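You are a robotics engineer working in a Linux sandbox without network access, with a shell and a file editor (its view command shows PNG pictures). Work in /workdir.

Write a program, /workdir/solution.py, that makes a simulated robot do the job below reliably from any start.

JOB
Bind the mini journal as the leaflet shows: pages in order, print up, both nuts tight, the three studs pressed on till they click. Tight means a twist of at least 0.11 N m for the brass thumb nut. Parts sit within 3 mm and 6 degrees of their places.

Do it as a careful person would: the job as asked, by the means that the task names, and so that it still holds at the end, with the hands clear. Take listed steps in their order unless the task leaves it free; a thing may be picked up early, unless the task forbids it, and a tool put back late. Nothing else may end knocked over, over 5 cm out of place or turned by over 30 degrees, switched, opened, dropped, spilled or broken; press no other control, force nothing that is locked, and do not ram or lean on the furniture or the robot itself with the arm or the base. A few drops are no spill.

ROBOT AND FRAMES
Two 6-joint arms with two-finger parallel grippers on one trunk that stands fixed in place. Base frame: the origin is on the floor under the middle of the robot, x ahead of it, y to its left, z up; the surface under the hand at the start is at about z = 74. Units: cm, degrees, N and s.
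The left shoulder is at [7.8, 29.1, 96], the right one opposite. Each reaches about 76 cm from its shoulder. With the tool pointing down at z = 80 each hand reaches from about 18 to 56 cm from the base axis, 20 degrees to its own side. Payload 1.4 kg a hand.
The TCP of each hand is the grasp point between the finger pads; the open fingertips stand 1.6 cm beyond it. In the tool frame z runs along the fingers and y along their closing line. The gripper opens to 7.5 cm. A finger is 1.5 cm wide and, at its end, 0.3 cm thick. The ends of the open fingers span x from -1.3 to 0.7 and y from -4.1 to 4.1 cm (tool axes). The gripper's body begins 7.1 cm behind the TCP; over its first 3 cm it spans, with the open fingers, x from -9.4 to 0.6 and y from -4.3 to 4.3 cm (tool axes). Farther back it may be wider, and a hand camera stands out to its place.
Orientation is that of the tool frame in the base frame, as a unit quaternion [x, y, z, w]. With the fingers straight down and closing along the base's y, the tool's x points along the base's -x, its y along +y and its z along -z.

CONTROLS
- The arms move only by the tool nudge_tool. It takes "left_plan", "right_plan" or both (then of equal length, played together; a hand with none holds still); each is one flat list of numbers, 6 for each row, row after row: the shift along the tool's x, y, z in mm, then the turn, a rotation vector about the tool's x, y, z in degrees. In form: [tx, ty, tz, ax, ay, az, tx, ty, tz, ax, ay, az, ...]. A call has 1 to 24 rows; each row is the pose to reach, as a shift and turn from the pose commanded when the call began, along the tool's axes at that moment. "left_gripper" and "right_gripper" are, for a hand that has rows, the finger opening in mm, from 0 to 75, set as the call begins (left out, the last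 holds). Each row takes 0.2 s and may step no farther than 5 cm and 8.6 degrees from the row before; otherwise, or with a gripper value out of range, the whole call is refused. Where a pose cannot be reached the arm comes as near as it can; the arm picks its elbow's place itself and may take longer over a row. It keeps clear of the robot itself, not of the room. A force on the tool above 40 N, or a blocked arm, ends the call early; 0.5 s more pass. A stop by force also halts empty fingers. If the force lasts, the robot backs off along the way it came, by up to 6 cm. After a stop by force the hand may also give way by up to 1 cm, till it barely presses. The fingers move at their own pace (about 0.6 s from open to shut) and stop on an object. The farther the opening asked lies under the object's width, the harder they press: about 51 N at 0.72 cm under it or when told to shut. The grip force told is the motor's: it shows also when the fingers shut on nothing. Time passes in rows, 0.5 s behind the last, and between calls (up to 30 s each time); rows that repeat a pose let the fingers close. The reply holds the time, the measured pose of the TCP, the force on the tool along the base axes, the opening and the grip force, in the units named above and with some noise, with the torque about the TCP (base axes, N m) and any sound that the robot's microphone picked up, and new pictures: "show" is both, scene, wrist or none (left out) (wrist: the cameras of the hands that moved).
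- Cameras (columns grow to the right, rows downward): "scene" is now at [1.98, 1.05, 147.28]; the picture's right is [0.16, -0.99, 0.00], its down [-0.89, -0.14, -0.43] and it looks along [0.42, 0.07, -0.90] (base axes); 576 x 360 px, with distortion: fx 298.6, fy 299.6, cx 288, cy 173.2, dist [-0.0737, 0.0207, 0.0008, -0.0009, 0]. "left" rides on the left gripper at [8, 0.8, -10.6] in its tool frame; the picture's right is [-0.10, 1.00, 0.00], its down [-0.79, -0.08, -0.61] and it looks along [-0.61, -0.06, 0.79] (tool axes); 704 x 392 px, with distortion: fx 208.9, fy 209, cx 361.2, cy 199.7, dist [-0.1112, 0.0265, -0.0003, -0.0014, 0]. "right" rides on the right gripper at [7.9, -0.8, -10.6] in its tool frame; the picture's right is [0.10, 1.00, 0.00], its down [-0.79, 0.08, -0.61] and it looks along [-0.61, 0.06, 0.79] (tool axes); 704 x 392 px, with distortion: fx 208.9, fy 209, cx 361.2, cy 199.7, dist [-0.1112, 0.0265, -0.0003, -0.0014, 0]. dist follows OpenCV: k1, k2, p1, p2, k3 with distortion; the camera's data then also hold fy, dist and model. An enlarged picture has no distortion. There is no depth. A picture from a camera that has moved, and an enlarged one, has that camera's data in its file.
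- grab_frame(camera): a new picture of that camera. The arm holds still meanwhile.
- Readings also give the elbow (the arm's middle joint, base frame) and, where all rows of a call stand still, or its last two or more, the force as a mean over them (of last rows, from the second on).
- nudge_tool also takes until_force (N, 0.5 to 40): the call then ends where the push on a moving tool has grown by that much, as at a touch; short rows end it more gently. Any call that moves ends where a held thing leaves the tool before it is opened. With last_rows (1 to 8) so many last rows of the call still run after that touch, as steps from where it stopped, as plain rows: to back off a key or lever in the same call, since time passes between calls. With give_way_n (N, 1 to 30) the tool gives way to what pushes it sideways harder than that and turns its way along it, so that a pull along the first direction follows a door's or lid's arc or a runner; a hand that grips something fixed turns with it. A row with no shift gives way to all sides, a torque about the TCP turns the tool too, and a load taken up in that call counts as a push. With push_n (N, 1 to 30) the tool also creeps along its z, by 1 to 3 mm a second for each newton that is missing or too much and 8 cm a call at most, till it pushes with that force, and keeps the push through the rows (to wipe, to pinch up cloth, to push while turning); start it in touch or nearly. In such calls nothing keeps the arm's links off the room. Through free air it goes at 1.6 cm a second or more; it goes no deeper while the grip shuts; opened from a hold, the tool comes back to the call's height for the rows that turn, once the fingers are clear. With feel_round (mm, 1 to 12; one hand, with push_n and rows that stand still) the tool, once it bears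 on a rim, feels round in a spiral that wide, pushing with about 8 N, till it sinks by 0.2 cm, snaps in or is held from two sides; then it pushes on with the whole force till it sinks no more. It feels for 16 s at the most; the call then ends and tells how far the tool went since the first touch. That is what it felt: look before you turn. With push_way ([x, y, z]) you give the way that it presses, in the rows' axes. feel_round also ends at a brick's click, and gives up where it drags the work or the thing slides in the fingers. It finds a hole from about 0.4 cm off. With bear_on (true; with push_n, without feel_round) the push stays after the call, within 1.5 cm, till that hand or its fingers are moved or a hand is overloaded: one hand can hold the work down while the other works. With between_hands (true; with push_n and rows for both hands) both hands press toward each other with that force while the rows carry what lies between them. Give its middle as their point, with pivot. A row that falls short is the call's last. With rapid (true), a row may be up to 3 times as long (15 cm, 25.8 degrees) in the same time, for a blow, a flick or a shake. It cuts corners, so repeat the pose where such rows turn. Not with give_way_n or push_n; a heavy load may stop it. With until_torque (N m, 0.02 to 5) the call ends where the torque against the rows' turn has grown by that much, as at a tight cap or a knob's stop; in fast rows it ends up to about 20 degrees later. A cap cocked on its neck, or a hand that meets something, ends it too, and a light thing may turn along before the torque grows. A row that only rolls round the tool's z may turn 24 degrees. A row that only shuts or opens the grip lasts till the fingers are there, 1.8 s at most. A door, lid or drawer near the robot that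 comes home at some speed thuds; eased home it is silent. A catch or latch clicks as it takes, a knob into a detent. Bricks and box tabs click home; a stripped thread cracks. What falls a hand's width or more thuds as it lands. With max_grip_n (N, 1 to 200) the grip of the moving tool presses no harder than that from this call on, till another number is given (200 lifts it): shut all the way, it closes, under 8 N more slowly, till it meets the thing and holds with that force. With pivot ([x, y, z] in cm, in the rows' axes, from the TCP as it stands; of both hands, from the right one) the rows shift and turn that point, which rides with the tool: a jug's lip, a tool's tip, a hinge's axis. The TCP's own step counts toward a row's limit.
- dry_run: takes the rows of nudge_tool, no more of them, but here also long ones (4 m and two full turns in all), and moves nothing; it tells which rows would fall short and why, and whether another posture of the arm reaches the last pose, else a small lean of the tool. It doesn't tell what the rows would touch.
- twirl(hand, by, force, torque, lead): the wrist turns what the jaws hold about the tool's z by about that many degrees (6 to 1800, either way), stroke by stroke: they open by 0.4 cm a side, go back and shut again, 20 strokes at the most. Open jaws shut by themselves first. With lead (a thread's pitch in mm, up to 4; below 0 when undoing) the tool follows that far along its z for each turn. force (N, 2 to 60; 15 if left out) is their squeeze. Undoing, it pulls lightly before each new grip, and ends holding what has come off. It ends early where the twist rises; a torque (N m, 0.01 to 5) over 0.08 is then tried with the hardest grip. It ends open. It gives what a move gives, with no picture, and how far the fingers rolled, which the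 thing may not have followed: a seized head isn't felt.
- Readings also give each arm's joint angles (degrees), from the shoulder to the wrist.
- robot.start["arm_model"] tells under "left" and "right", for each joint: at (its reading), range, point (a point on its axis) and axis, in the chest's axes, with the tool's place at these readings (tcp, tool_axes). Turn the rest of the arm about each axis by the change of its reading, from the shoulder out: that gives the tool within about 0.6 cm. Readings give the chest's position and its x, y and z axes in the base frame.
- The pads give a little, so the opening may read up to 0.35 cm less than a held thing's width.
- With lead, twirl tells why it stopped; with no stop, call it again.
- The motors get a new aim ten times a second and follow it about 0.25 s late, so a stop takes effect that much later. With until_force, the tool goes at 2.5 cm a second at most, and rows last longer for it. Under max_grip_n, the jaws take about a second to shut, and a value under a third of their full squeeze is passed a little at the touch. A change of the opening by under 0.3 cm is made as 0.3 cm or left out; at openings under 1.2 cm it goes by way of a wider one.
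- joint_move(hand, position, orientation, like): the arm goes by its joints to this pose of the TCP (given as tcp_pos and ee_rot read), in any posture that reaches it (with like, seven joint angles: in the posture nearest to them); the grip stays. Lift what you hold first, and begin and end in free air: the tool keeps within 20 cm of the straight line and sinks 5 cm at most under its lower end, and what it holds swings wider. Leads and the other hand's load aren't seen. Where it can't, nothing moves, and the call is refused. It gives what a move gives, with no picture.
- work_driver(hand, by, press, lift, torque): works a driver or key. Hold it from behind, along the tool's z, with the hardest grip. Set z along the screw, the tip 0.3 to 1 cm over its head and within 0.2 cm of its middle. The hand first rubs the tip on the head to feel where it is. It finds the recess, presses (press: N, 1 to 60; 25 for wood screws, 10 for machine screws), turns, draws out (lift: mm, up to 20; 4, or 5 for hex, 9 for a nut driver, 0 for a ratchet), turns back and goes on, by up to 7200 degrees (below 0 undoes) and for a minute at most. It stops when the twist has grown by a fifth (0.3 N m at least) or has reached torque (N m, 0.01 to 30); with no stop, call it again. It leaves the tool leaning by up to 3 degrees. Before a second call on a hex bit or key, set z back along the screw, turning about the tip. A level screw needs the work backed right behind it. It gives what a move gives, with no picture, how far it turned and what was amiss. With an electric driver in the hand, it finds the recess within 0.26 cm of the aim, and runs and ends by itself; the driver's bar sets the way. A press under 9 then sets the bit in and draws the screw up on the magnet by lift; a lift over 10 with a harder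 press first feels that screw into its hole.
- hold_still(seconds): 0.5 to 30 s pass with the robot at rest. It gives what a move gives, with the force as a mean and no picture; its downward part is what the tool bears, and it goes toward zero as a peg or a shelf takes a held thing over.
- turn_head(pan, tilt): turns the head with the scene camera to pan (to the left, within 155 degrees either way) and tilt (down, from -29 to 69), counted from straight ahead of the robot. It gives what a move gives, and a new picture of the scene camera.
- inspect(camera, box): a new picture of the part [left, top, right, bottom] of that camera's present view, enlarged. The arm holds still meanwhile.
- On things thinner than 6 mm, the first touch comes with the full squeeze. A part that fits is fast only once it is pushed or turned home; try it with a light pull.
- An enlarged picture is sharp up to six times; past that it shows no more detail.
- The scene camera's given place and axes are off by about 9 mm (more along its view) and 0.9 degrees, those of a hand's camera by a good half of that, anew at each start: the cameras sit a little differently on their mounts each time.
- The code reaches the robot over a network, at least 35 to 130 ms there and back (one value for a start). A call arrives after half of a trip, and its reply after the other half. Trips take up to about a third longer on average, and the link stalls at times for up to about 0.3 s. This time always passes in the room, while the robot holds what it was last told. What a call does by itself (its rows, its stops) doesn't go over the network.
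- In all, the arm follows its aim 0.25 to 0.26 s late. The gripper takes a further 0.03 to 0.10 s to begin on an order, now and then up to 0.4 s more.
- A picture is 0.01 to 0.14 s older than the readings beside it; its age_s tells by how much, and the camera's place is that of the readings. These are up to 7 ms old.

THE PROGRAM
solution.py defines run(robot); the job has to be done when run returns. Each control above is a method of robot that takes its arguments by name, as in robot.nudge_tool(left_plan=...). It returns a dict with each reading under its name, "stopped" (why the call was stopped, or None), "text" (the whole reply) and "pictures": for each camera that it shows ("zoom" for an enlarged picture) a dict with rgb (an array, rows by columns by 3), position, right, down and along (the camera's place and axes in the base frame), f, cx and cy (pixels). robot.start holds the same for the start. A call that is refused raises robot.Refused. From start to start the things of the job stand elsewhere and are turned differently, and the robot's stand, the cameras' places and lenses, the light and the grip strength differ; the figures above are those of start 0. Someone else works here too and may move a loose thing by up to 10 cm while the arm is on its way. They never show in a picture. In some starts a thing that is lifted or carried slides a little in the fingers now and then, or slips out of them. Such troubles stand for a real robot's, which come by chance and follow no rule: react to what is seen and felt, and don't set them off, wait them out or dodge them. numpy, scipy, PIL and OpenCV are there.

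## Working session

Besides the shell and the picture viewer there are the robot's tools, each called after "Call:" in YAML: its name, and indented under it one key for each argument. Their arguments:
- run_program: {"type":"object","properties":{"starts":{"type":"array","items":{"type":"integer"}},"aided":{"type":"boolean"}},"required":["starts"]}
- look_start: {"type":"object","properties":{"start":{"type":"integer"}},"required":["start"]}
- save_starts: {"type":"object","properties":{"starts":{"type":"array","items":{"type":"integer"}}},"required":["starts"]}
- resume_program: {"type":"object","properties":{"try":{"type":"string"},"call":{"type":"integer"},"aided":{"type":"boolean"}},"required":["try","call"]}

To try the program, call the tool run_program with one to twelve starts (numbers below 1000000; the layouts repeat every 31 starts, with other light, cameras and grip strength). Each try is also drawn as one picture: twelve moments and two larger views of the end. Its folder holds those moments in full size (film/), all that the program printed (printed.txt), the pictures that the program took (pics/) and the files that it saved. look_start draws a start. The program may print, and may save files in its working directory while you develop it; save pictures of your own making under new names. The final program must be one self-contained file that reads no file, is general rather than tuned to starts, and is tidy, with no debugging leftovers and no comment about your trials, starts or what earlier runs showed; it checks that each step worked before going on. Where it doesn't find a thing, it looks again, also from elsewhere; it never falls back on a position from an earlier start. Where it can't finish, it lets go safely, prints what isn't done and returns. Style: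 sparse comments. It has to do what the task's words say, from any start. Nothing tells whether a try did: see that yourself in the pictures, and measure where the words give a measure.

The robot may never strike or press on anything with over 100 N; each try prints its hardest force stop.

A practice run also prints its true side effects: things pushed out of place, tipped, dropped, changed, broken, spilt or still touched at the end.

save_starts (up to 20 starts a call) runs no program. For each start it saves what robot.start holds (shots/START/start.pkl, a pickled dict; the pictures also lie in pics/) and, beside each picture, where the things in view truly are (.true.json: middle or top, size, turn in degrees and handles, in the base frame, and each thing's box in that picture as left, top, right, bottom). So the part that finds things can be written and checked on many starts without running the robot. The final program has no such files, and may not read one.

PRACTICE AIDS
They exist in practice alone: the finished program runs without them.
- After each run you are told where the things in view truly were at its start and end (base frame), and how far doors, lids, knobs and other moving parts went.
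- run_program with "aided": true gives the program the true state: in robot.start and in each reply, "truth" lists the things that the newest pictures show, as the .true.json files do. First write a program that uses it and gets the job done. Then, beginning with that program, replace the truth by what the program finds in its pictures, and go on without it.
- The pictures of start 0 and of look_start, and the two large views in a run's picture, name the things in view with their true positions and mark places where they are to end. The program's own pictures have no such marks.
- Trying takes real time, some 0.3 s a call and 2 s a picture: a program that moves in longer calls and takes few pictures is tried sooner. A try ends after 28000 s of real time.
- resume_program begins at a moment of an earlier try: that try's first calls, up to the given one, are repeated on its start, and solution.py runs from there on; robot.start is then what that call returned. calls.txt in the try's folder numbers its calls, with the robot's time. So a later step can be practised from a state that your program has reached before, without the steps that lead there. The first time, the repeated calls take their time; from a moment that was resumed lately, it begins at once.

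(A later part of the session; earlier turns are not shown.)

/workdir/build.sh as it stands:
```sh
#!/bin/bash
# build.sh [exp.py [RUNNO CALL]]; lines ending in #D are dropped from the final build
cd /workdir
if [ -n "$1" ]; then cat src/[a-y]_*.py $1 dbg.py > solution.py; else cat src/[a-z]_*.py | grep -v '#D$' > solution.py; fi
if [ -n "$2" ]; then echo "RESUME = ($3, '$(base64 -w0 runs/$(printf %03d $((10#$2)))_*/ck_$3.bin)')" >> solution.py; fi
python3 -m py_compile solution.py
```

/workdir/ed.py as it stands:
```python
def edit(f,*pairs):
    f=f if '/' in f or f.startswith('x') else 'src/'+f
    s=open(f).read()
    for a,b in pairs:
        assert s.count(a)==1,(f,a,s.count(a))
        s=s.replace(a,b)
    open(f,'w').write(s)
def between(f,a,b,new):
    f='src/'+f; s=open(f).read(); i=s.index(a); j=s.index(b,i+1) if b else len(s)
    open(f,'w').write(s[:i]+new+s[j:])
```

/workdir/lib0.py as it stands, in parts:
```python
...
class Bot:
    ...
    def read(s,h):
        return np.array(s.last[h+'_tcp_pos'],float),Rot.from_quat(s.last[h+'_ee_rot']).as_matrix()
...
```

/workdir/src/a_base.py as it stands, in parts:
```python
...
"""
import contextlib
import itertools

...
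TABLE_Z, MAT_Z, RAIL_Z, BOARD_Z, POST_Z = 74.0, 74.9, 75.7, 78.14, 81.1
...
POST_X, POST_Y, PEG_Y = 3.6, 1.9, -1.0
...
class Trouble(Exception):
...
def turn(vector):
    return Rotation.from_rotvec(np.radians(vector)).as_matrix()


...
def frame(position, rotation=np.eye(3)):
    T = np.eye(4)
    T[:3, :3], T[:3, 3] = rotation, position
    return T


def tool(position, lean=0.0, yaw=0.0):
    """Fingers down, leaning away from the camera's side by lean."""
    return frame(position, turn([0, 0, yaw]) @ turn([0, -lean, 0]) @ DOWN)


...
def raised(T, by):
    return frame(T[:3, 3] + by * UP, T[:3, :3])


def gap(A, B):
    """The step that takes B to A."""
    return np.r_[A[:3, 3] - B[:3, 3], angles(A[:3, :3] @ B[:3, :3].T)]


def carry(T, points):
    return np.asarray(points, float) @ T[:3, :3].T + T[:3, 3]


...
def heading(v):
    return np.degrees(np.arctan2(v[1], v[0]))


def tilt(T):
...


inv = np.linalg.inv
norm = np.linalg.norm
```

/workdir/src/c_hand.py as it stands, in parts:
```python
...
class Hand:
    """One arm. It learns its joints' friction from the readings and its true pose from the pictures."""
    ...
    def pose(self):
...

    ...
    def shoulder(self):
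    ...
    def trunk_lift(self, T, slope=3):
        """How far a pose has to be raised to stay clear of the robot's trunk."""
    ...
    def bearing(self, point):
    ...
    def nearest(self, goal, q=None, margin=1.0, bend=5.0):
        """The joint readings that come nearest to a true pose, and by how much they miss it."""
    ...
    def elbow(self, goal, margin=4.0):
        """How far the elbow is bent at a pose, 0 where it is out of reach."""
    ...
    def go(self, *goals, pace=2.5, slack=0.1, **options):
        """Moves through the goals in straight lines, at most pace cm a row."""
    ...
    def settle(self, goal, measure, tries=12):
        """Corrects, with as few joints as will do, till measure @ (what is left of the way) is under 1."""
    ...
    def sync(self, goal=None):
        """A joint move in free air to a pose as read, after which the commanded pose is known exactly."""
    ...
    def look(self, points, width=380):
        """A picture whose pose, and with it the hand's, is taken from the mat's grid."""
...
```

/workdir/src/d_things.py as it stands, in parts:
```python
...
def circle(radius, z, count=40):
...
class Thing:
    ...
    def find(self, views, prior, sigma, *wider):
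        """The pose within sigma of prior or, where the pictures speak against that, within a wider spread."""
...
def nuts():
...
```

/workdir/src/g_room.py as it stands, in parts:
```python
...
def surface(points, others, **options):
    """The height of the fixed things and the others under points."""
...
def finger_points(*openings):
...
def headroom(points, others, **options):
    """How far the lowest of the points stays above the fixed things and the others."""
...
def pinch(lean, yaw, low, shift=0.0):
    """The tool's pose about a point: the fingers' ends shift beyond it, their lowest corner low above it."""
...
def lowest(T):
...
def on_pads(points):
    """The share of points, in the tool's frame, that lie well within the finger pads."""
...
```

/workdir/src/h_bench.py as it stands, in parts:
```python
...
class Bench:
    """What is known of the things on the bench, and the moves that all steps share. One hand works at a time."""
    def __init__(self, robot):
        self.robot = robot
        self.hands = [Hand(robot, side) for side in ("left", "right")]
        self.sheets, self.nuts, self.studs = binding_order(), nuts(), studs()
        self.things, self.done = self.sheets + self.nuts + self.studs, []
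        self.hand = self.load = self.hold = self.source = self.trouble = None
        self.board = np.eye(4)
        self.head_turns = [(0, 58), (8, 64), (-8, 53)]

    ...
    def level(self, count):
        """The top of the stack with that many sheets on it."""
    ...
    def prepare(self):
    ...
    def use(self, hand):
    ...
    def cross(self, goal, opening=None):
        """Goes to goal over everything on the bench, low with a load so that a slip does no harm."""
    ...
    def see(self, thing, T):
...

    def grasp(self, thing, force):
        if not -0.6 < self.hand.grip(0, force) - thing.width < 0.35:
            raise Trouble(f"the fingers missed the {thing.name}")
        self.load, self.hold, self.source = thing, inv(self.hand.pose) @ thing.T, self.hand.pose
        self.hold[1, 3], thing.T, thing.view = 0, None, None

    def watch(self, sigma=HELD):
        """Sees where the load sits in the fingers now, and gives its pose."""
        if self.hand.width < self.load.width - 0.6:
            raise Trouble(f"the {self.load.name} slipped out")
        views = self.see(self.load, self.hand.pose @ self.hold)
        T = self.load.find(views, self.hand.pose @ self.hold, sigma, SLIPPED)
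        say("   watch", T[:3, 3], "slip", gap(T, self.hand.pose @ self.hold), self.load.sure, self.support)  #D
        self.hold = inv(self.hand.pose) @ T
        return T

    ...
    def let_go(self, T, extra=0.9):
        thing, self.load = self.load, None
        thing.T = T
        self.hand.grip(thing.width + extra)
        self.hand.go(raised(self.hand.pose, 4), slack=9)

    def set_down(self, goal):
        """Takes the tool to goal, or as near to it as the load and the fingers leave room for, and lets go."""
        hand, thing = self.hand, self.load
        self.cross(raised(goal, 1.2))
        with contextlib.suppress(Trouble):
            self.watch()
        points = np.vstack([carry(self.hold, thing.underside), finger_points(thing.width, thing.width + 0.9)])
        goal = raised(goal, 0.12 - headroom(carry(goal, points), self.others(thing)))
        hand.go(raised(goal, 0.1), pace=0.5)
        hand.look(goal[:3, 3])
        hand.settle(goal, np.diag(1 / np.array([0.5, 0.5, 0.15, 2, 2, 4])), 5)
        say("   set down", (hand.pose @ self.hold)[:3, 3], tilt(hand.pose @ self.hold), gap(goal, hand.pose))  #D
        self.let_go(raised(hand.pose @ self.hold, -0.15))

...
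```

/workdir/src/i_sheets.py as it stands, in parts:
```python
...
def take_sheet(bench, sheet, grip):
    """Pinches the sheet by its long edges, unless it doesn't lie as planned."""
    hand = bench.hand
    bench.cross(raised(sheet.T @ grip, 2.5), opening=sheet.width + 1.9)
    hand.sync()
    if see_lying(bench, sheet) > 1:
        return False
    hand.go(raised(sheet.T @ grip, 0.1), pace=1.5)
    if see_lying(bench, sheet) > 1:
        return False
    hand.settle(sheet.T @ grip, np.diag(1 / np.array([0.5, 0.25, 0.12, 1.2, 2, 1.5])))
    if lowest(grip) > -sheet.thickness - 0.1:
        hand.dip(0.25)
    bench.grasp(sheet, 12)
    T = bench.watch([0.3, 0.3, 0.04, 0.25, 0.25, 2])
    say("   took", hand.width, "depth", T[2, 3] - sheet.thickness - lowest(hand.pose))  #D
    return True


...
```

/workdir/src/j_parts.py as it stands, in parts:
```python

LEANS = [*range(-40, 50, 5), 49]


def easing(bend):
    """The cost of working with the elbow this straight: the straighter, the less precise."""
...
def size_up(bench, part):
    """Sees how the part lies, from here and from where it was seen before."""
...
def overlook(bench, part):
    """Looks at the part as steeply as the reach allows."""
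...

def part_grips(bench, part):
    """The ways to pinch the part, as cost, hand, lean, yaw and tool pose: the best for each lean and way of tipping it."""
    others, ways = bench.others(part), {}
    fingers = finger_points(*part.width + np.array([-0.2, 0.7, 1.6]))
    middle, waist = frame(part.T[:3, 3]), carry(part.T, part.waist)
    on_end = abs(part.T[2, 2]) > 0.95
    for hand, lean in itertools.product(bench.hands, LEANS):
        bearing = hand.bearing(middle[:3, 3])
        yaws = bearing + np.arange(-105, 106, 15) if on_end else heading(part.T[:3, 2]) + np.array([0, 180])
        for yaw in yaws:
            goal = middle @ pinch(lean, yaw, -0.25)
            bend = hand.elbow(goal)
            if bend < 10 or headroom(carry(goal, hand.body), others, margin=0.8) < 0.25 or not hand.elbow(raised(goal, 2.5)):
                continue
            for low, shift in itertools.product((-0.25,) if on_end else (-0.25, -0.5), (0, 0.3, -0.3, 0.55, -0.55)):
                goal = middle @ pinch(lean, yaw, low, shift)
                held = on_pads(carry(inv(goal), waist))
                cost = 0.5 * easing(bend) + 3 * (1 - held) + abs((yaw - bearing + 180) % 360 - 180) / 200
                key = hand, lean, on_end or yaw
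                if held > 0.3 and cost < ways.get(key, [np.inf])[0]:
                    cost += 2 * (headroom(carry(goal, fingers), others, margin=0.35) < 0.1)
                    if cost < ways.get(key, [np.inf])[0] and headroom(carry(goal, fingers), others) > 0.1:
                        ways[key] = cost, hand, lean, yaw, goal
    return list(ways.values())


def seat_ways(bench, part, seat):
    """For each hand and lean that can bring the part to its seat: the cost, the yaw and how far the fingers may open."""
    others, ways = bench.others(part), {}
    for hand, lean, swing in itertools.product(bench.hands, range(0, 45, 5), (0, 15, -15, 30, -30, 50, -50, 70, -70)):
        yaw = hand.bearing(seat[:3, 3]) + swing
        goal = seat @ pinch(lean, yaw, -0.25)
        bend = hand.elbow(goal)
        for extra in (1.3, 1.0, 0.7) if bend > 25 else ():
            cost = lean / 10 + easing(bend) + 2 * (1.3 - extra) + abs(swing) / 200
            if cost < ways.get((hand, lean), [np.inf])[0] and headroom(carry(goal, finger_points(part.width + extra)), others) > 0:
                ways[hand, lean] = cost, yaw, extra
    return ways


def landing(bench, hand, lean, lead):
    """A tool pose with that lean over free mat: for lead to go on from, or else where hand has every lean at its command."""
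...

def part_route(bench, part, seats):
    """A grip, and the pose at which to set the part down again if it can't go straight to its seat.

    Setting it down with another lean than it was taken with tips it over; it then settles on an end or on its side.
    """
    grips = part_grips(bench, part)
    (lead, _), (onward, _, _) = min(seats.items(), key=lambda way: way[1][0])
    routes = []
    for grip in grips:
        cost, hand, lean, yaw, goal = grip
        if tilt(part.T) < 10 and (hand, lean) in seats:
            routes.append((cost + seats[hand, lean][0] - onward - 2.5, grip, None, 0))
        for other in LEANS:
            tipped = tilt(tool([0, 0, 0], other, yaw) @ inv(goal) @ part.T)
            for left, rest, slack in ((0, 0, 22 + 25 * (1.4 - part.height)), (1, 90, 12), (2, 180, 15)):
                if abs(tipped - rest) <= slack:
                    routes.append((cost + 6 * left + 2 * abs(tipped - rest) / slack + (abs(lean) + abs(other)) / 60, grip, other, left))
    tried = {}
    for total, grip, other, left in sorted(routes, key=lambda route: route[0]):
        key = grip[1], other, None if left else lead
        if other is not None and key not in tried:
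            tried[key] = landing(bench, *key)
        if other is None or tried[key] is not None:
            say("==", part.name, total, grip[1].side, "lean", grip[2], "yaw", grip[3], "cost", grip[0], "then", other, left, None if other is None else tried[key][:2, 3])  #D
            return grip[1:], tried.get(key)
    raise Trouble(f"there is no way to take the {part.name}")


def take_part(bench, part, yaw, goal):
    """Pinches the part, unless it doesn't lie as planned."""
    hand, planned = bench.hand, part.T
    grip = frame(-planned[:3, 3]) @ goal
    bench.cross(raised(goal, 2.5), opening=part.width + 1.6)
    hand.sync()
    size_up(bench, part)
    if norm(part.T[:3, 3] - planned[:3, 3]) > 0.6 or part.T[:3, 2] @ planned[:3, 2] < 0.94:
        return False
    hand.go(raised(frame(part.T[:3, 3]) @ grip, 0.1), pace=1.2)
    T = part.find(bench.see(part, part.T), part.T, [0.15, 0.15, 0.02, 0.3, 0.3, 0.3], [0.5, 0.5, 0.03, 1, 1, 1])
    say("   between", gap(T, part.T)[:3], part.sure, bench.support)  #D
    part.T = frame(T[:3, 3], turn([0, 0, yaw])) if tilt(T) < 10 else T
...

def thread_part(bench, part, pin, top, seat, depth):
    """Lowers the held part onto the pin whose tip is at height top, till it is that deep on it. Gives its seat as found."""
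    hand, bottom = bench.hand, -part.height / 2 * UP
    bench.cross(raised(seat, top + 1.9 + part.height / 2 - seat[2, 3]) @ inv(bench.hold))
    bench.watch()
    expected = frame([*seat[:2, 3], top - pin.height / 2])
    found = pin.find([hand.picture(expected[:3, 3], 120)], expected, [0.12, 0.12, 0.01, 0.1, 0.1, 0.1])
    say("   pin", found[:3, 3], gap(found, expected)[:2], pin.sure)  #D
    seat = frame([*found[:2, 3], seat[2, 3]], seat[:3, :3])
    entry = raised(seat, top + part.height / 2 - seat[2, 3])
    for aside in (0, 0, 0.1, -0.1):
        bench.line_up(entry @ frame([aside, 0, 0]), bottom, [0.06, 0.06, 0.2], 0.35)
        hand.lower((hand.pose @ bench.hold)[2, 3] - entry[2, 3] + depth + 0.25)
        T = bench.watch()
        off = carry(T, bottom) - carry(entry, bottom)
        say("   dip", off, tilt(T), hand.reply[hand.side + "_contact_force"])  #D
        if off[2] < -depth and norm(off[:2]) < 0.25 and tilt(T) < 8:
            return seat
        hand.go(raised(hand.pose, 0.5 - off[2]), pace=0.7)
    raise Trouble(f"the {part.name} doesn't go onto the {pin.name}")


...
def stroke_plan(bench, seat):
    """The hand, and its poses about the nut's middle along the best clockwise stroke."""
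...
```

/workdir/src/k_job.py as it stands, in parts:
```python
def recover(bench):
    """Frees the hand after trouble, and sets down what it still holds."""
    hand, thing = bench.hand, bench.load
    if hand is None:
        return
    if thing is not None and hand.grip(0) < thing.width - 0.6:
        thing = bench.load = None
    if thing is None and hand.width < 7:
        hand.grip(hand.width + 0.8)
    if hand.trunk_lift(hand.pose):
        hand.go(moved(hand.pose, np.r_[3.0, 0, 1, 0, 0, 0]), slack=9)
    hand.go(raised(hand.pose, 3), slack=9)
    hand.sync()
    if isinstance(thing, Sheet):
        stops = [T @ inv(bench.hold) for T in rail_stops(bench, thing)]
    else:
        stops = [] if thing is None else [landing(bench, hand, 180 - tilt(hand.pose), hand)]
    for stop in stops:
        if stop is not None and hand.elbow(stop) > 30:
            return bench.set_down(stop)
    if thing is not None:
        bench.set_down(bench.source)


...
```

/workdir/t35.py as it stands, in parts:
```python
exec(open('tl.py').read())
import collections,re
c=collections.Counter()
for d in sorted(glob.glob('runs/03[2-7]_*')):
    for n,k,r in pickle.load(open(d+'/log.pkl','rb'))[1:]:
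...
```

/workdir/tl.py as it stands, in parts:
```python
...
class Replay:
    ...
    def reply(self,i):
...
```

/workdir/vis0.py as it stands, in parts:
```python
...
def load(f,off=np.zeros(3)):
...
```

```bash
cd /workdir && cat > t36.py <<'EOF'
exec(open('tl.py').read())
L=pickle.load(open('layouts.pkl','rb'))
def fake(k):
    R=Replay('35_30'); b=Bench(R); red=[x for x in L[k] if x['name']=='red page'][0]
    o=np.round((np.array(red['centre'][:2])-[-7.5,23]-[2.5,3.5])/5)*5+[2.5,3.5]
    for h in b.hands: h.world=frame([-o[0],-o[1],0])
    for i,s in enumerate(b.sheets): s.T=frame([0,POST_Y-s.holes[0,1],b.level(i+1)])
    nn=iter(b.nuts)
    for x in L[k]:
        if 'nut' in x['name']: t=next(nn)
        elif 'stud' in x['name']: t=[s for s in b.studs if s.name.split()[0] in x['name']][0]
        else: continue
        p=np.array(x['centre'])-[*o,0]; t.T=frame(p,turn([0,x['tilt']*np.sign(p[0]),0]))
    return b,o
if __name__=='__main__':
  notes=[]
  def say(*a): notes.append(a)
  for k in map(int,sys.argv[1:]):
    b,o=fake(k); print('layout',k,o); t0=time.time()
    for i,t in enumerate(b.nuts+b.studs):
        seat=frame([(-3.6,3.6)[i],POST_Y,80.82] if i<2 else [3.6*(i-3),PEG_Y,80.41])
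        if t.T is None: print('  missing',t.name); t.T=seat; continue
        seats=seat_ways(b,t,seat); line=f'  {t.name[:6]} {t.T[:2,3]} t{tilt(t.T):.0f}:'
        for step in range(5):
            try: (h,lean,yaw,goal),stop=part_route(b,t,seats)
            except Trouble as e: line+=' NOWAY'; break
            line+=f' {h.side[0]} l{lean} y{yaw-h.bearing(t.T[:3,3]):.0f} b{h.elbow(goal):.0f} c{notes[-1][9]:.1f}'
            if stop is None: line+=f' -> seat c{seats[h,lean][0]:.1f} y{seats[h,lean][1]:.0f} x{seats[h,lean][2]}'; break
            T=stop@inv(goal)@t.T; e=tilt(T); line+=f' -> l{notes[-1][11]} {stop[:2,3].round()} t{e:.0f} |'
            r=0 if e<50 else 90 if e<130 else 180
            t.T=frame([*T[:2,3],MAT_Z+(t.radius if r==90 else t.height/2)],turn([0,0,heading(T[:3,2])])@turn([0,r,0]))
        t.T=seat
        if i<2: h,g=stroke_plan(b,seat); line+=f' strokes {h.side[0]} l{180-tilt(g[0]):.0f} {5*len(g)-5}'
        if 'NOWAY' in line or '|' in line or len(sys.argv)<4 or i==1: print(line)
    if len(sys.argv)<4: print('  %.0fs'%(time.time()-t0))
EOF
python3 t36.py 0 25; (python3 t36.py 1 8 10 12 17 > /tmp/a.txt &  python3 t36.py 23 27 30 9 6 > /tmp/b.txt; wait); cat /tmp/a.txt /tmp/b.txt
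```

```text
layout 0 [37.5  8.5]
  near n [-8.6 -8.6] t0: l l0 y-30 b93 c0.5 -> seat c0.0 y-35 x1.3 strokes l l14 120
  far nu [16.   5.4] t90: l l15 y19 b66 c0.1 -> l15 [-10.   0.] t90 | l l-40 y-60 b86 c0.3 -> l49 [ 1. 32.] t1 | l l0 y0 b100 c0.3 -> seat c0.0 y-29 x1.3 strokes l l14 120
  blue s [-14.  -39.7] t0: r l-10 y75 b150 c1.5 -> l-10 [-7. -7.] t0 | l l0 y-15 b92 c1.1 -> seat c0.0 y-39 x1.3
  green  [-12.2  -7.9] t0: l l0 y0 b99 c1.1 -> seat c0.0 y-36 x1.3
  red st [-15.9  -3.8] t82: NOWAY
  10s
layout 25 [52.5  8.5]
  near n [16.8 -8.2] t0: NOWAY strokes l l14 120
  far nu [-16.6  -9.4] t90: r l49 y-44 b126 c1.1 -> l-40 [-13.  -6.] t1 | l l20 y0 b98 c0.6 -> seat c2.5 y-21 x1.3 strokes l l26 80
  blue s [ -0.8 -35.2] t0: r l30 y0 b108 c1.6 -> seat c3.0 y41 x1.3
  green  [-4.4 -7.5] t0: l l20 y-15 b72 c1.5 -> seat c2.0 y-26 x1.3
  red st [-16.2 -16.3] t0: l l25 y45 b85 c2.3 -> seat c2.9 y-54 x1.3
  19s
layout 1 [42.5  8.5]
  far nu [14.2 -0.7] t0: l l20 y0 b49 c1.1 -> seat c2.0 y-26 x1.3 strokes l l14 120
  blue s [-15.9 -26.1] t0: NOWAY
  missing green stud
layout 8 [52.5  8.5]
  near n [ 16.3 -12.6] t0: r l49 y-15 b41 c1.7 -> l49 [-13.  -5.] t0 | l l0 y0 b73 c0.3 -> seat c0.6 y45 x1.3 strokes l l14 120
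  far nu [-11.5  -6.6] t0: l l20 y0 b96 c0.6 -> seat c2.5 y-21 x1.3 strokes l l26 80
  green  [-16.5   0.6] t180: l l49 y30 b146 c1.6 -> l-40 [-12.   8.] t91 | l l-40 y-90 b92 c0.5 -> l49 [-14.   3.] t1 | l l15 y0 b110 c1.4 -> seat c2.0 y-26 x1.3
layout 10 [42.5  8.5]
  near n [ 18.  -15.4] t180: NOWAY strokes l l14 120
  far nu [-8.5 -8.9] t0: l l0 y30 b78 c0.5 -> seat c0.2 y4 x1.3 strokes l l14 120
  red st [15.9 -3.2] t90: l l25 y25 b42 c1.2 -> l25 [-12.  -3.] t90 | l l-40 y-60 b70 c0.3 -> l49 [-3. 28.] t1 | l l0 y0 b100 c1.1 -> seat c0.3 y-99 x1.3
layout 12 [47.5 -6.5]
  far nu [-13.8  -7.9] t0: r l20 y0 b133 c0.6 -> seat c2.0 y29 x1.3 strokes r l26 110
layout 17 [42.5  8.5]
  near n [16.2 -7.5] t90: l l40 y29 b62 c1.0 -> l40 [-12.   1.] t90 | l l-40 y-61 b81 c0.3 -> l49 [-3. 28.] t1 | l l0 y0 b100 c0.3 -> seat c0.0 y-31 x1.3 strokes l l14 120
  far nu [12.2 -1. ] t0: l l0 y105 b33 c2.2 -> seat c0.2 y4 x1.3 strokes l l14 120
  missing blue stud
layout 23 [47.5 -1.5]
  far nu [-5.6 -7.5] t0: l l20 y0 b63 c0.6 -> seat c2.6 y-33 x1.3 strokes l l32 100
  blue s [-15.5 -36.4] t84: r l10 y17 b136 c3.3 -> l-40 [ -7. -34.] t34 | r l5 y0 b106 c1.2 -> seat c0.8 y86 x1.3
layout 27 [37.5  3.5]
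  far nu [16.  -9.5] t90: r l20 y-27 b60 c0.3 -> l20 [ -3. -14.] t90 | r l-40 y-60 b67 c0.3 -> l49 [-11.  -1.] t1 | l l0 y-15 b105 c0.4 -> seat c0.0 y-35 x1.3 strokes l l14 120
  blue s [-16.1 -32.7] t0: NOWAY
  green  [-16.2 -18.6] t0: l l40 y-90 b61 c4.1 -> l40 [ 1. 18.] t0 | l l0 y0 b103 c1.1 -> seat c0.0 y-41 x1.3
layout 30 [47.5 -6.5]
  far nu [-5.8 -7.5] t0: r l20 y-15 b113 c0.7 -> seat c2.0 y29 x1.3 strokes r l26 110
  blue s [-11.9 -39.7] t180: r l-40 y-60 b72 c1.2 -> l49 [ -8. -32.] t91 | r l-40 y60 b67 c0.3 -> l49 [ -9. -14.] t1 | r l0 y0 b99 c1.1 -> seat c0.2 y81 x1.3
layout 9 [47.5  3.5]
  far nu [-11.7   6.4] t0: l l15 y0 b116 c0.5 -> seat c1.9 y-29 x1.3 strokes l l26 120
layout 6 [47.5 -1.5]
  far nu [ 5.  -8.6] t0: r l25 y15 b83 c0.8 -> seat c2.5 y34 x1.3 strokes l l32 100
  missing blue stud
```

```bash
cd /workdir && python3 - <<'EOF'
exec(open('/workdir/ed.py').read())
between('j_parts.py','def part_grips','def seat_ways','''def pinches(part, others):
    """The ways to pinch the part that leave the gripper room, without a hand yet: across it or, on its side, by its ends."""
    ends = np.vstack([circle(r * part.radius, 0, 12) for r in (0.45, 0.7)])
    if abs(part.T[2, 2]) > 0.95:
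        kinds = [(yaw, part.width, part.waist, 1) for yaw in range(0, 360, 10)]
    else:
        kinds = [(heading(part.T[:3, 2]) + yaw, *kind) for yaw, kind in zip((0, 90, 180, 270), [(part.width, part.waist, 1), (part.height, ends, 2.5)] * 2)]
        kinds = kinds if abs(part.T[2, 2]) < 0.25 else kinds[::2]
    options = list(itertools.product((-0.25, -0.5, 0, 0.25), (0, 0.3, -0.3, 0.55, -0.55, -0.8, -1.1, -1.4)))
    for (yaw, width, contact, worth), lean in itertools.product(kinds, LEANS):
        goals = np.array([frame(part.T[:3, 3]) @ pinch(lean, yaw, *option) for option in options])
        held = np.minimum([worth * on_pads(carry(inv(goal) @ part.T, contact)) for goal in goals], 1)
        goals, held, grips = goals[held > 0.1], held[held > 0.1], []
        for extra in (1.6, 1.0) if len(goals) else ():
            points = np.vstack([carry(goal, finger_points(width - 0.2, width + extra)) for goal in goals])
            tight, easy = ((points[:, 2] - surface(points, others, margin=m)).reshape(len(goals), -1).min(1) for m in (0.03, 0.3))
            costs = 2 * (1 - held) + 0.3 / held + (1.6 - extra) + 1.5 * (easy < 0.15) + (tight < 0.15) + (width < part.width)
            grips += [Grip(cost, None, lean, yaw, goal, width, extra) for cost, goal, room in zip(costs, goals, tight) if room > 0.02]
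        yield sorted(grips, key=lambda grip: grip.cost)


def part_grips(bench, part):
    """For each hand, lean and yaw the best pinch within reach."""
    others, found = bench.others(part), []
    near = [other for other in others if norm(other.T[:2, 3] - part.T[:2, 3]) < other.shell.max() + 6]
    for grips, hand in itertools.product(pinches(part, near), bench.hands):
        for grip in grips[:12]:
            swing = abs((grip.yaw - hand.bearing(part.T[:3, 3]) + 180) % 360 - 180)
            tight, easy = (headroom(carry(grip.goal, hand.body), others, margin=m) for m in (0.3, 1.0))
            if swing > 140 or tight < 0.1 or hand.trunk_lift(grip.goal, 99):
                continue
            bend = hand.elbow(grip.goal)
            if bend > 8 and hand.elbow(raised(grip.goal, 2.5)):
                found.append(grip._replace(cost=grip.cost + 0.5 * easing(bend) + swing / 200 + 2 * (easy < 0.4), hand=hand))
            break
    return found


''')
between('j_parts.py','def part_route','def thread_part','''def part_route(bench, part, seats):
    """A grip, and the pose at which to set the part down again if it can't go straight to its seat.

    Setting it down with another lean than it was taken with tips it over; it then settles on an end or on its side.
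    """
    (lead, _), (onward, _, _) = min(seats.items(), key=lambda way: way[1][0])
    routes, stops = [], {}
    for grip in part_grips(bench, part):
        if tilt(part.T) < 10 and (grip.hand, grip.lean) in seats and abs(lowest(grip.goal) - part.T[2, 3] + 0.15) < 0.2:
            routes.append((grip.cost + seats[grip.hand, grip.lean][0] - onward - 2, grip, None, 0))
        for lean in LEANS:
            tipped = tilt(tool([0, 0, 0], lean, grip.yaw) @ inv(grip.goal) @ part.T)
            for left, rest, slack in ((0, 0, 22 + 25 * (1.4 - part.height)), (1, 90, 12), (2, 180, 15)):
                if abs(tipped - rest) <= slack:
                    routes.append((grip.cost + 6 * left + 2 * abs(tipped - rest) / slack + (abs(grip.lean) + abs(lean)) / 60, grip, lean, left))
    for total, grip, lean, left in sorted(routes, key=lambda route: route[0]):
        key = grip.hand, lean, None if left else lead
        if lean is not None and key not in stops:
            stops[key] = landing(bench, *key)
        if lean is None or stops[key] is not None:
            say("==", part.name, total, grip.hand.side, "lean", grip.lean, "yaw", grip.yaw, "cost", grip.cost, "then", lean, left, None if lean is None else stops[key][:2, 3], grip.width, grip.extra)  #D
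            return grip, stops.get(key)
    raise Trouble(f"there is no way to take the {part.name}")


def take_part(bench, part, grip):
    """Pinches the part, unless it doesn't lie as planned."""
    hand, planned = bench.hand, part.T
    about = frame(-planned[:3, 3]) @ grip.goal
    bench.cross(raised(grip.goal, 2.5), opening=grip.width + grip.extra)
    hand.sync()
    size_up(bench, part)
    if norm(part.T[:3, 3] - planned[:3, 3]) > 0.6 or part.T[:3, 2] @ planned[:3, 2] < 0.94:
        return False
    hand.go(raised(frame(part.T[:3, 3]) @ about, 0.1), pace=1.2)
    T = part.find(bench.see(part, part.T), part.T, [0.15, 0.15, 0.02, 0.3, 0.3, 0.3], [0.5, 0.5, 0.03, 1, 1, 1])
    say("   between", gap(T, part.T)[:3], part.sure, bench.support)  #D
    part.T = frame(T[:3, 3], turn([0, 0, grip.yaw])) if tilt(T) < 10 else T
    hand.settle(frame(T[:3, 3]) @ about, np.diag(1 / np.array([0.17, 0.17, 0.1, 2, 2, 4])))
    say("   settled", gap(frame(T[:3, 3]) @ about, hand.pose), hand.q[2])  #D
    bench.grasp(part, grip.width, 45)
    bench.watch([0.15, 0.15, 0.03, 1, 1, 1])
    return True


def fetch_part(bench, part, seat):
    """One move toward having the part upright in the hand. Once it is, gives its pose at seat and the fingers' room there."""
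    if part.view is None:
        overlook(bench, part)
    seats = seat_ways(bench, part, seat)
    if not seats:
        raise Trouble(f"the place of the {part.name} is out of reach")
    grip, stop = part_route(bench, part, seats)
    bench.use(grip.hand)
    if take_part(bench, part, grip):
        if stop is None:
            _, yaw, extra = seats[grip.hand, grip.lean]
            return seat @ frame([0, 0, 0], turn([0, 0, yaw])), extra
        bench.set_down(stop)
    return None, None


''')
edit('j_parts.py',("LEANS = [*range(-40, 50, 5), 49]\n","LEANS = [*range(-40, 50, 5), 47, 49]\nGrip = collections.namedtuple(\"Grip\", \"cost hand lean yaw goal width extra\")\n"))
edit('a_base.py',("import contextlib\n","import collections\nimport contextlib\n"))
edit('h_bench.py',
("self.hold = self.source =","self.hold = self.span = self.source ="),
('''    def grasp(self, thing, force):
        if not -0.6 < self.hand.grip(0, force) - thing.width < 0.35:''','''    def grasp(self, thing, width, force):
        if not -0.6 < self.hand.grip(0, force) - width < 0.35:'''),
("self.load, self.hold, self.source = thing, inv(self.hand.pose) @ thing.T, self.hand.pose","self.load, self.hold, self.span, self.source = thing, inv(self.hand.pose) @ thing.T, width, self.hand.pose"),
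("self.hand.width < self.load.width - 0.6","self.hand.width < self.span - 0.6"),
("self.hand.grip(thing.width + extra)","self.hand.grip(self.span + extra)"),
("finger_points(thing.width, thing.width + 0.9)","finger_points(self.span, self.span + 0.9)"))
edit('i_sheets.py',("bench.grasp(sheet, 12)","bench.grasp(sheet, sheet.width, 12)"))
edit('k_job.py',("hand.grip(0) < thing.width - 0.6","hand.grip(0) < bench.span - 0.6"))
s=open('t36.py').read().replace("(h,lean,yaw,goal),stop=part_route(b,t,seats)","(_,h,lean,yaw,goal,w,ex),stop=part_route(b,t,seats)").replace("c{notes[-1][9]:.1f}'","c{notes[-1][9]:.1f} w{w:.1f}+{ex} low{lowest(goal)-t.T[2,3]:.2f}'").replace(" or i==1: print",": print")
open('t36.py','w').write(s)
EOF
(OMP_NUM_THREADS=1 python3 t36.py 0 1 8 10 > /tmp/a.txt &  OMP_NUM_THREADS=1 python3 t36.py 25 27 17 > /tmp/b.txt; wait); cat /tmp/a.txt /tmp/b.txt
```

```text
layout 0 [37.5  8.5]
  far nu [16.   5.4] t90: l l15 y19 b66 c0.4 w1.8+1.6 low-0.50 -> l15 [-10.   0.] t90 | l l-40 y-60 b86 c0.6 w1.8+1.6 low-0.50 -> l49 [ 1. 32.] t1 | l l0 y3 b100 c0.3 w1.8+1.6 low-0.50 -> l0 [ 2. 10.] t0 | l l0 y308 b104 c0.8 w1.8+1.6 low-0.25 -> seat c0.0 y-29 x1.3 strokes l l14 120
  blue s [-14.  -39.7] t0: r l-5 y294 b150 c1.7 w1.5+1.6 low-0.25 -> l-5 [-7. -7.] t0 | l l0 y360 b92 c1.2 w1.5+1.6 low-0.25 -> seat c0.0 y-39 x1.3
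  red st [-15.9  -3.8] t82: NOWAY
layout 1 [42.5  8.5]
  far nu [14.2 -0.7] t0: l l25 y364 b63 c0.4 w1.8+1.6 low-0.50 -> l25 [-3. 28.] t0 | l l5 y39 b108 c0.8 w1.8+1.6 low-0.25 -> seat c0.5 y-26 x1.3 strokes l l14 120
  blue s [-15.9 -26.1] t0: r l-5 y-31 b130 c2.1 w1.5+1.6 low-0.25 -> l-5 [-13.  -3.] t0 | l l0 y365 b102 c1.2 w1.5+1.6 low-0.25 -> seat c0.0 y-34 x1.3
  missing green stud
layout 8 [52.5  8.5]
  near n [ 16.3 -12.6] t0: r l47 y-12 b35 c1.7 w1.8+1.6 low-0.50 -> l47 [-13.  -5.] t0 | l l0 y377 b76 c0.6 w1.8+1.6 low-0.25 -> seat c0.6 y45 x1.3 strokes l l14 120
  far nu [-11.5  -6.6] t0: l l0 y359 b60 c0.3 w1.8+1.6 low-0.50 -> l0 [-13.   7.] t0 | l l0 y363 b94 c0.3 w1.8+1.6 low-0.50 -> l0 [-13.   4.] t0 | l l0 y358 b88 c0.3 w1.8+1.6 low-0.50 -> l0 [-13.   7.] t0 | l l0 y363 b94 c0.3 w1.8+1.6 low-0.50 -> l0 [-13.   4.] t0 | l l0 y358 b88 c0.3 w1.8+1.6 low-0.50 -> l0 [-13.   7.] t0 | strokes l l26 80
  blue s [ -9.1 -36.8] t0: r l0 y-3 b92 c2.2 w1.5+1.6 low0.00 -> l0 [-13.  -7.] t0 | l l10 y360 b82 c1.4 w1.5+1.6 low-0.25 -> seat c1.1 y-43 x1.3
  green  [-16.5   0.6] t180: l l49 y385 b148 c1.6 w1.7+1.6 low-0.25 -> l-40 [-12.   8.] t91 | l l-40 y-90 b93 c0.7 w1.7+1.6 low-0.50 -> l49 [-14.   3.] t1 | l l15 y358 b110 c1.5 w1.7+1.6 low-0.25 -> seat c2.0 y-26 x1.3
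layout 10 [42.5  8.5]
  near n [ 18.  -15.4] t180: r l47 y17 b84 c1.7 w1.8+1.6 low-0.50 -> l-40 [ -2. -30.] t93 | r l-40 y-120 b128 c0.9 w1.8+1.6 low-0.50 -> l49 [-13.  -8.] t1 | l l0 y360 b93 c0.3 w1.8+1.6 low-0.50 -> l0 [-2. 28.] t0 | l l0 y69 b108 c0.9 w1.8+1.6 low-0.25 -> seat c0.0 y-31 x1.3 strokes l l14 120
  red st [15.9 -3.2] t90: l l25 y25 b42 c1.6 w1.9+1.6 low-0.50 -> l25 [-12.  -3.] t90 | l l-40 y-60 b71 c0.6 w1.9+1.6 low-0.50 -> l49 [-3. 28.] t1 | l l0 y-1 b100 c1.2 w1.9+1.6 low-0.25 -> seat c0.3 y-99 x1.3
layout 25 [52.5  8.5]
  near n [16.8 -8.2] t0: NOWAY strokes l l14 120
  far nu [-16.6  -9.4] t90: r l49 y-44 b126 c1.2 w1.8+1.6 low-0.50 -> l-40 [-13.  -6.] t1 | l l0 y360 b63 c0.3 w1.8+1.6 low-0.50 -> l0 [-13.   7.] t0 | l l0 y363 b94 c0.3 w1.8+1.6 low-0.50 -> l0 [-13.   4.] t0 | l l0 y358 b88 c0.3 w1.8+1.6 low-0.50 -> l0 [-13.   7.] t0 | l l0 y363 b94 c0.3 w1.8+1.6 low-0.50 -> l0 [-13.   4.] t0 | strokes l l26 80
  blue s [ -0.8 -35.2] t0: r l0 y316 b61 c2.4 w1.5+1.6 low0.00 -> l0 [-13.  -7.] t0 | l l10 y360 b82 c1.4 w1.5+1.6 low-0.25 -> seat c1.1 y-43 x1.3
layout 27 [37.5  3.5]
  far nu [16.  -9.5] t90: r l20 y-27 b60 c0.5 w1.8+1.6 low-0.50 -> l20 [ -3. -14.] t90 | r l-40 y-60 b67 c0.6 w1.8+1.6 low-0.50 -> l49 [-11.  -1.] t1 | l l10 y381 b115 c0.8 w1.8+1.6 low-0.25 -> seat c1.0 y-35 x1.3 strokes l l14 120
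  blue s [-16.1 -32.7] t0: r l-30 y-3 b126 c3.7 w1.5+1.6 low-0.25 -> l-30 [-10.  -3.] t0 | l l0 y364 b98 c1.2 w1.5+1.6 low-0.25 -> seat c0.0 y-45 x1.3
  green  [-16.2 -18.6] t0: r l-30 y-44 b117 c2.4 w1.7+1.6 low-0.25 -> l-30 [-10.  -3.] t0 | l l0 y364 b98 c1.2 w1.7+1.6 low-0.25 -> seat c0.0 y-41 x1.3
layout 17 [42.5  8.5]
  near n [16.2 -7.5] t90: l l40 y29 b62 c1.1 w1.8+1.6 low-0.50 -> l40 [-12.   1.] t90 | l l-40 y-61 b81 c0.6 w1.8+1.6 low-0.50 -> l49 [-3. 28.] t1 | l l0 y59 b105 c0.8 w1.8+1.6 low-0.25 -> seat c0.0 y-31 x1.3 strokes l l14 120
  far nu [12.2 -1. ] t0: l l20 y365 b60 c0.4 w1.8+1.6 low-0.50 -> l20 [-3. 28.] t0 | l l5 y39 b108 c0.8 w1.8+1.6 low-0.25 -> seat c0.5 y-26 x1.3 strokes l l14 120
  missing blue stud
```

```bash
cd /workdir && cat > t37.py <<'EOF'
src=open('t36.py').read(); exec(src[:src.index("if __name__")])
b,o=fake(25); t=b.nuts[0]; others=b.others(t)
for h in b.hands:
    print(h.side,h.shoulder,h.bearing(t.T[:3,3]),norm(h.shoulder[:2]-t.T[:2,3]))
    for lean in (44,47,49,52,55):
        row=[]
        for sw in (-20,-10,0,10,20):
            g=t.T@pinch(lean,h.bearing(t.T[:3,3])+sw,0,0); q,m=h.nearest(g,margin=4)
            row.append(f'b{q[2]:.0f} m{m:.2f} r{headroom(carry(g,h.body),others,margin=.3):.2f}')
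        print(' ',lean,*row,sep=' | ')
for s in (25,8):
    R=Replay('37_25' if s==25 else '36_8'); h=Hand(R,'right'); print(h.points[0],h.points[1])
EOF
python3 t37.py; grep -h "no reach\|PIC brass" runs/037_start25/dbg.txt runs/036_start25/dbg.txt | head -5
```

```text
left [-46.5  21.5  91.9] -25.13678682908266 69.92407146155035
  | 44 | b12 m3.33 r-1.50 | b5 m2.26 r-3.23 | b30 m1.68 r-3.23 | b5 m1.83 r-3.23 | b12 m3.32 r0.83
  | 47 | b5 m1.87 r-2.14 | b28 m1.11 r-3.96 | b21 m0.42 r-3.96 | b28 m1.11 r-3.96 | b5 m1.60 r0.10
  | 49 | b29 m1.10 r-2.63 | b18 m0.00 r-4.45 | b26 m0.00 r-4.45 | b18 m0.00 r-4.45 | b29 m1.10 r-0.39
  | 52 | b25 m0.00 r-3.36 | b37 m0.00 r-5.18 | b39 m0.00 r-5.18 | b37 m0.00 r-5.18 | b25 m0.00 r-1.12
  | 55 | b38 m0.00 r-4.10 | b46 m0.00 r-5.92 | b48 m0.00 r-5.92 | b46 m0.00 r-5.92 | b38 m0.00 r-1.86
right [-46.48 -38.5   91.9 ] 25.585168466395306 70.15732213931771
  | 44 | b11 m3.51 r1.87 | b5 m1.98 r1.87 | b5 m1.84 r1.07 | b30 m2.13 r1.07 | b11 m3.51 r1.87
  | 47 | b5 m1.74 r1.13 | b37 m0.90 r1.13 | b27 m1.10 r0.33 | b37 m0.90 r0.33 | b5 m1.74 r1.13
  | 49 | b35 m0.94 r0.64 | b5 m1.13 r0.64 | b19 m0.00 r-0.16 | b5 m1.01 r-0.16 | b32 m0.94 r0.64
  | 52 | b17 m0.00 r-0.10 | b34 m0.00 r-0.10 | b37 m0.00 r-0.90 | b34 m0.00 r-0.90 | b17 m0.00 r-0.10
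  | 55 | b35 m0.00 r-0.85 | b44 m0.00 r-0.85 | b46 m0.00 r-1.65 | b44 m0.00 r-1.65 | b36 m0.00 r-0.85
[  6.01 -30.    91.9 ] [  7.74 -28.99  95.99]
[  6.03 -29.99  91.9 ] [  7.76 -31.    95.99]
[48 81] PIC brass thumb nut | -16.6 -9.4 74.8 | right 5 30
[51 84] PIC brass thumb nut | -16.6 -9.4 74.8 | right 5 33
[54 89] PIC brass thumb nut | -16.6 -9.4 74.8 | right 40 14
[56 96] no reach brass thumb nut [16.8 -8.2 74.7] 0
[56 96] no reach brass thumb nut [16.8 -8.2 74.7] 35
```

```bash
cd /workdir && cat > x5.py <<'EOF'


def main(robot):
    bench = Bench(robot)
    bench.prepare()
    hand = bench.hands[0]
    bench.use(hand)
    say("mount", hand.mount[:3, 3], hand.told_mount[:3, 3])
    for lean, p, yaw in ((50, [-12.5, -4], -90), (56, [-12.5, -4], -90), (62, [-12.5, -4], -90), (-45, [-12.5, 8], -90), (-52, [-12.5, 8], -90)):
        G = frame([*p, MAT_Z]) @ pinch(lean, yaw, 0)
        low = min(carry(G, hand.body)[:, 2].min() - MAT_Z, 0)
        G = raised(G, 1.2 - low)
        try:
            say("lean", lean, "model touch at tip height", -low, hand.elbow(G))
            bench.cross(raised(G, 3), opening=2)
            hand.sync()
            hand.look([p[0], p[1] - 3, MAT_Z])
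            hand.go(G, pace=0.5)
            out = []
            for k in range(11):
                v = hand.look([p[0], p[1] - 3, MAT_Z]) if k in (0, 10) else None
                out.append((lowest(hand.pose) - MAT_Z, hand.reply["left_contact_force"][2]))
                if out[-1][1] > 9:
                    break
                hand.go(raised(G, -0.3 * (k + 1)), pace=0.3, learn=False)
            say(np.array(out).T, hand.pose[:3, 3], 180 - tilt(hand.pose))
            hand.go(raised(hand.pose, 4), slack=9)
        except Trouble as e:
            say("TROUBLE", e)
EOF
./build.sh x5.py
```

```text
(no output)
```

Call:
run_program:
  starts: [14]

```text
start 14: the program ran to its end; ended at 164 s after 92 calls; force stops 0; side effects: none; picture: runs/039_start14/film.png
truly, at the start (base frame, cm): red page middle [35.0, 36.5, 75.8], turned -90.0 degrees; yellow page middle [50.0, -0.4, 75.8], turned -90.0 degrees; blue page middle [50.0, 45.5, 75.8], turned -90.0 degrees; brown page middle [35.0, -9.4, 75.8], turned -90.0 degrees; pink page middle [50.0, 27.5, 75.8], turned -90.0 degrees; green page middle [35.0, 45.6, 75.8], turned -90.0 degrees; orange page middle [35.0, -0.5, 75.8], turned -90.0 degrees; purple page middle [50.0, 36.6, 75.8], turned -90.0 degrees; teal page middle [35.0, 27.5, 75.8], turned -90.0 degrees; rose-printed cover middle [50.0, -9.5, 76.0], turned -90.0 degrees; dark spine strip middle [50.0, -18.0, 75.8], turned -90.0 degrees; red cover stud middle [26.3, 10.7, 74.4], turned 22.0 degrees; green cover stud middle [58.8, 2.3, 74.4], turned 98.0 degrees; brass thumb nut middle [59.8, 9.4, 74.7], turned -38.0 degrees; brass thumb nut middle [30.3, 21.0, 75.6], turned -40.0 degrees; journal back board middle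 [42.5, 13.5, 79.5], turned -90.0 degrees
truly, at the end (base frame, cm): red page middle [35.0, 36.5, 75.8], turned -90.0 degrees; yellow page middle [50.0, -0.4, 75.8], turned -90.0 degrees; blue page middle [50.0, 45.5, 75.8], turned -90.0 degrees; brown page middle [35.0, -9.4, 75.8], turned -90.0 degrees; pink page middle [50.0, 27.5, 75.8], turned -90.0 degrees; green page middle [35.0, 45.6, 75.8], turned -90.0 degrees; orange page middle [35.0, -0.5, 75.8], turned -90.0 degrees; purple page middle [50.0, 36.6, 75.8], turned -90.0 degrees; teal page middle [35.1, 27.5, 75.8], turned -89.0 degrees; rose-printed cover middle [50.0, -9.5, 76.0], turned -90.0 degrees; dark spine strip middle [50.0, -18.0, 75.8], turned -90.0 degrees; red cover stud middle [26.3, 10.7, 74.4], turned 22.0 degrees; green cover stud middle [58.8, 2.3, 74.4], turned 98.0 degrees; blue cover stud middle [59.0, -16.5, 74.4], turned 23.0 degrees; brass thumb nut middle [59.8, 9.4, 74.7], turned -38.0 degrees; brass thumb nut middle [30.3, 21.0, 75.6], turned -41.0 degrees
```

```bash
cd /workdir && cat $(ls -d runs/* | tail -n 1)/dbg.txt | cut -c1-200
```

```text
[16 36] posts [-3.59  1.92] [3.57 1.92] 0.83 0.8 72
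[24 51] posts [-3.63  1.95] [3.61 1.95] 0.7 0.57 77
[24 51] mount [  7.64   0.62 -10.  ] [  7.94   0.8  -10.57]
[24 51] lean 50 model touch at tip height 0 147.06
[38 76] [[ 1.01  0.75  0.47  0.18  0.02  0.04  0.02 -0.01 -0.04 -0.07]
 [-0.9  -1.6   0.8  -1.   -0.5   0.3   1.    2.7   5.1  10.4 ]] [-11.71  -3.48  76.37] 52.95
[39 77] lean 56 model touch at tip height 0.93 149.68
[55 100] [[ 1.89  1.8   1.42  1.23  0.84  0.78  0.63  0.49  0.25 -0.01 -0.09]
 [ 0.2  -0.5  -1.3   0.3  -0.2   0.8   5.8   4.9   4.6   7.9   9.6 ]] [-12.03  -2.59  76.34] 53.67
[56 102] lean 62 model touch at tip height 2.32 0
[66 116] [[ 3.41  3.12  2.76  2.59  2.5   2.33]
 [ 0.1  -0.7  -1.2   1.4   4.1  10.  ]] [-12.4   -2.45  78.58] 61.88
[67 118] lean -45 model touch at tip height 0 104.32
[78 140] [[ 1.48  1.44  1.47  1.48  1.47  1.48  1.54]
 [-0.1   2.    2.6   4.7   5.7   8.2  10.1 ]] [-12.4    6.9   78.08] 46.83
[79 141] lean -52 model touch at tip height 1.48 99.65
[91 162] [[ 2.59  2.68  2.66  2.64  2.67  2.68  2.7   2.71]
 [ 0.1   1.    1.8   4.6   5.    6.4   8.9  10.6 ]] [-12.41   6.49  79.15] 52.98
```

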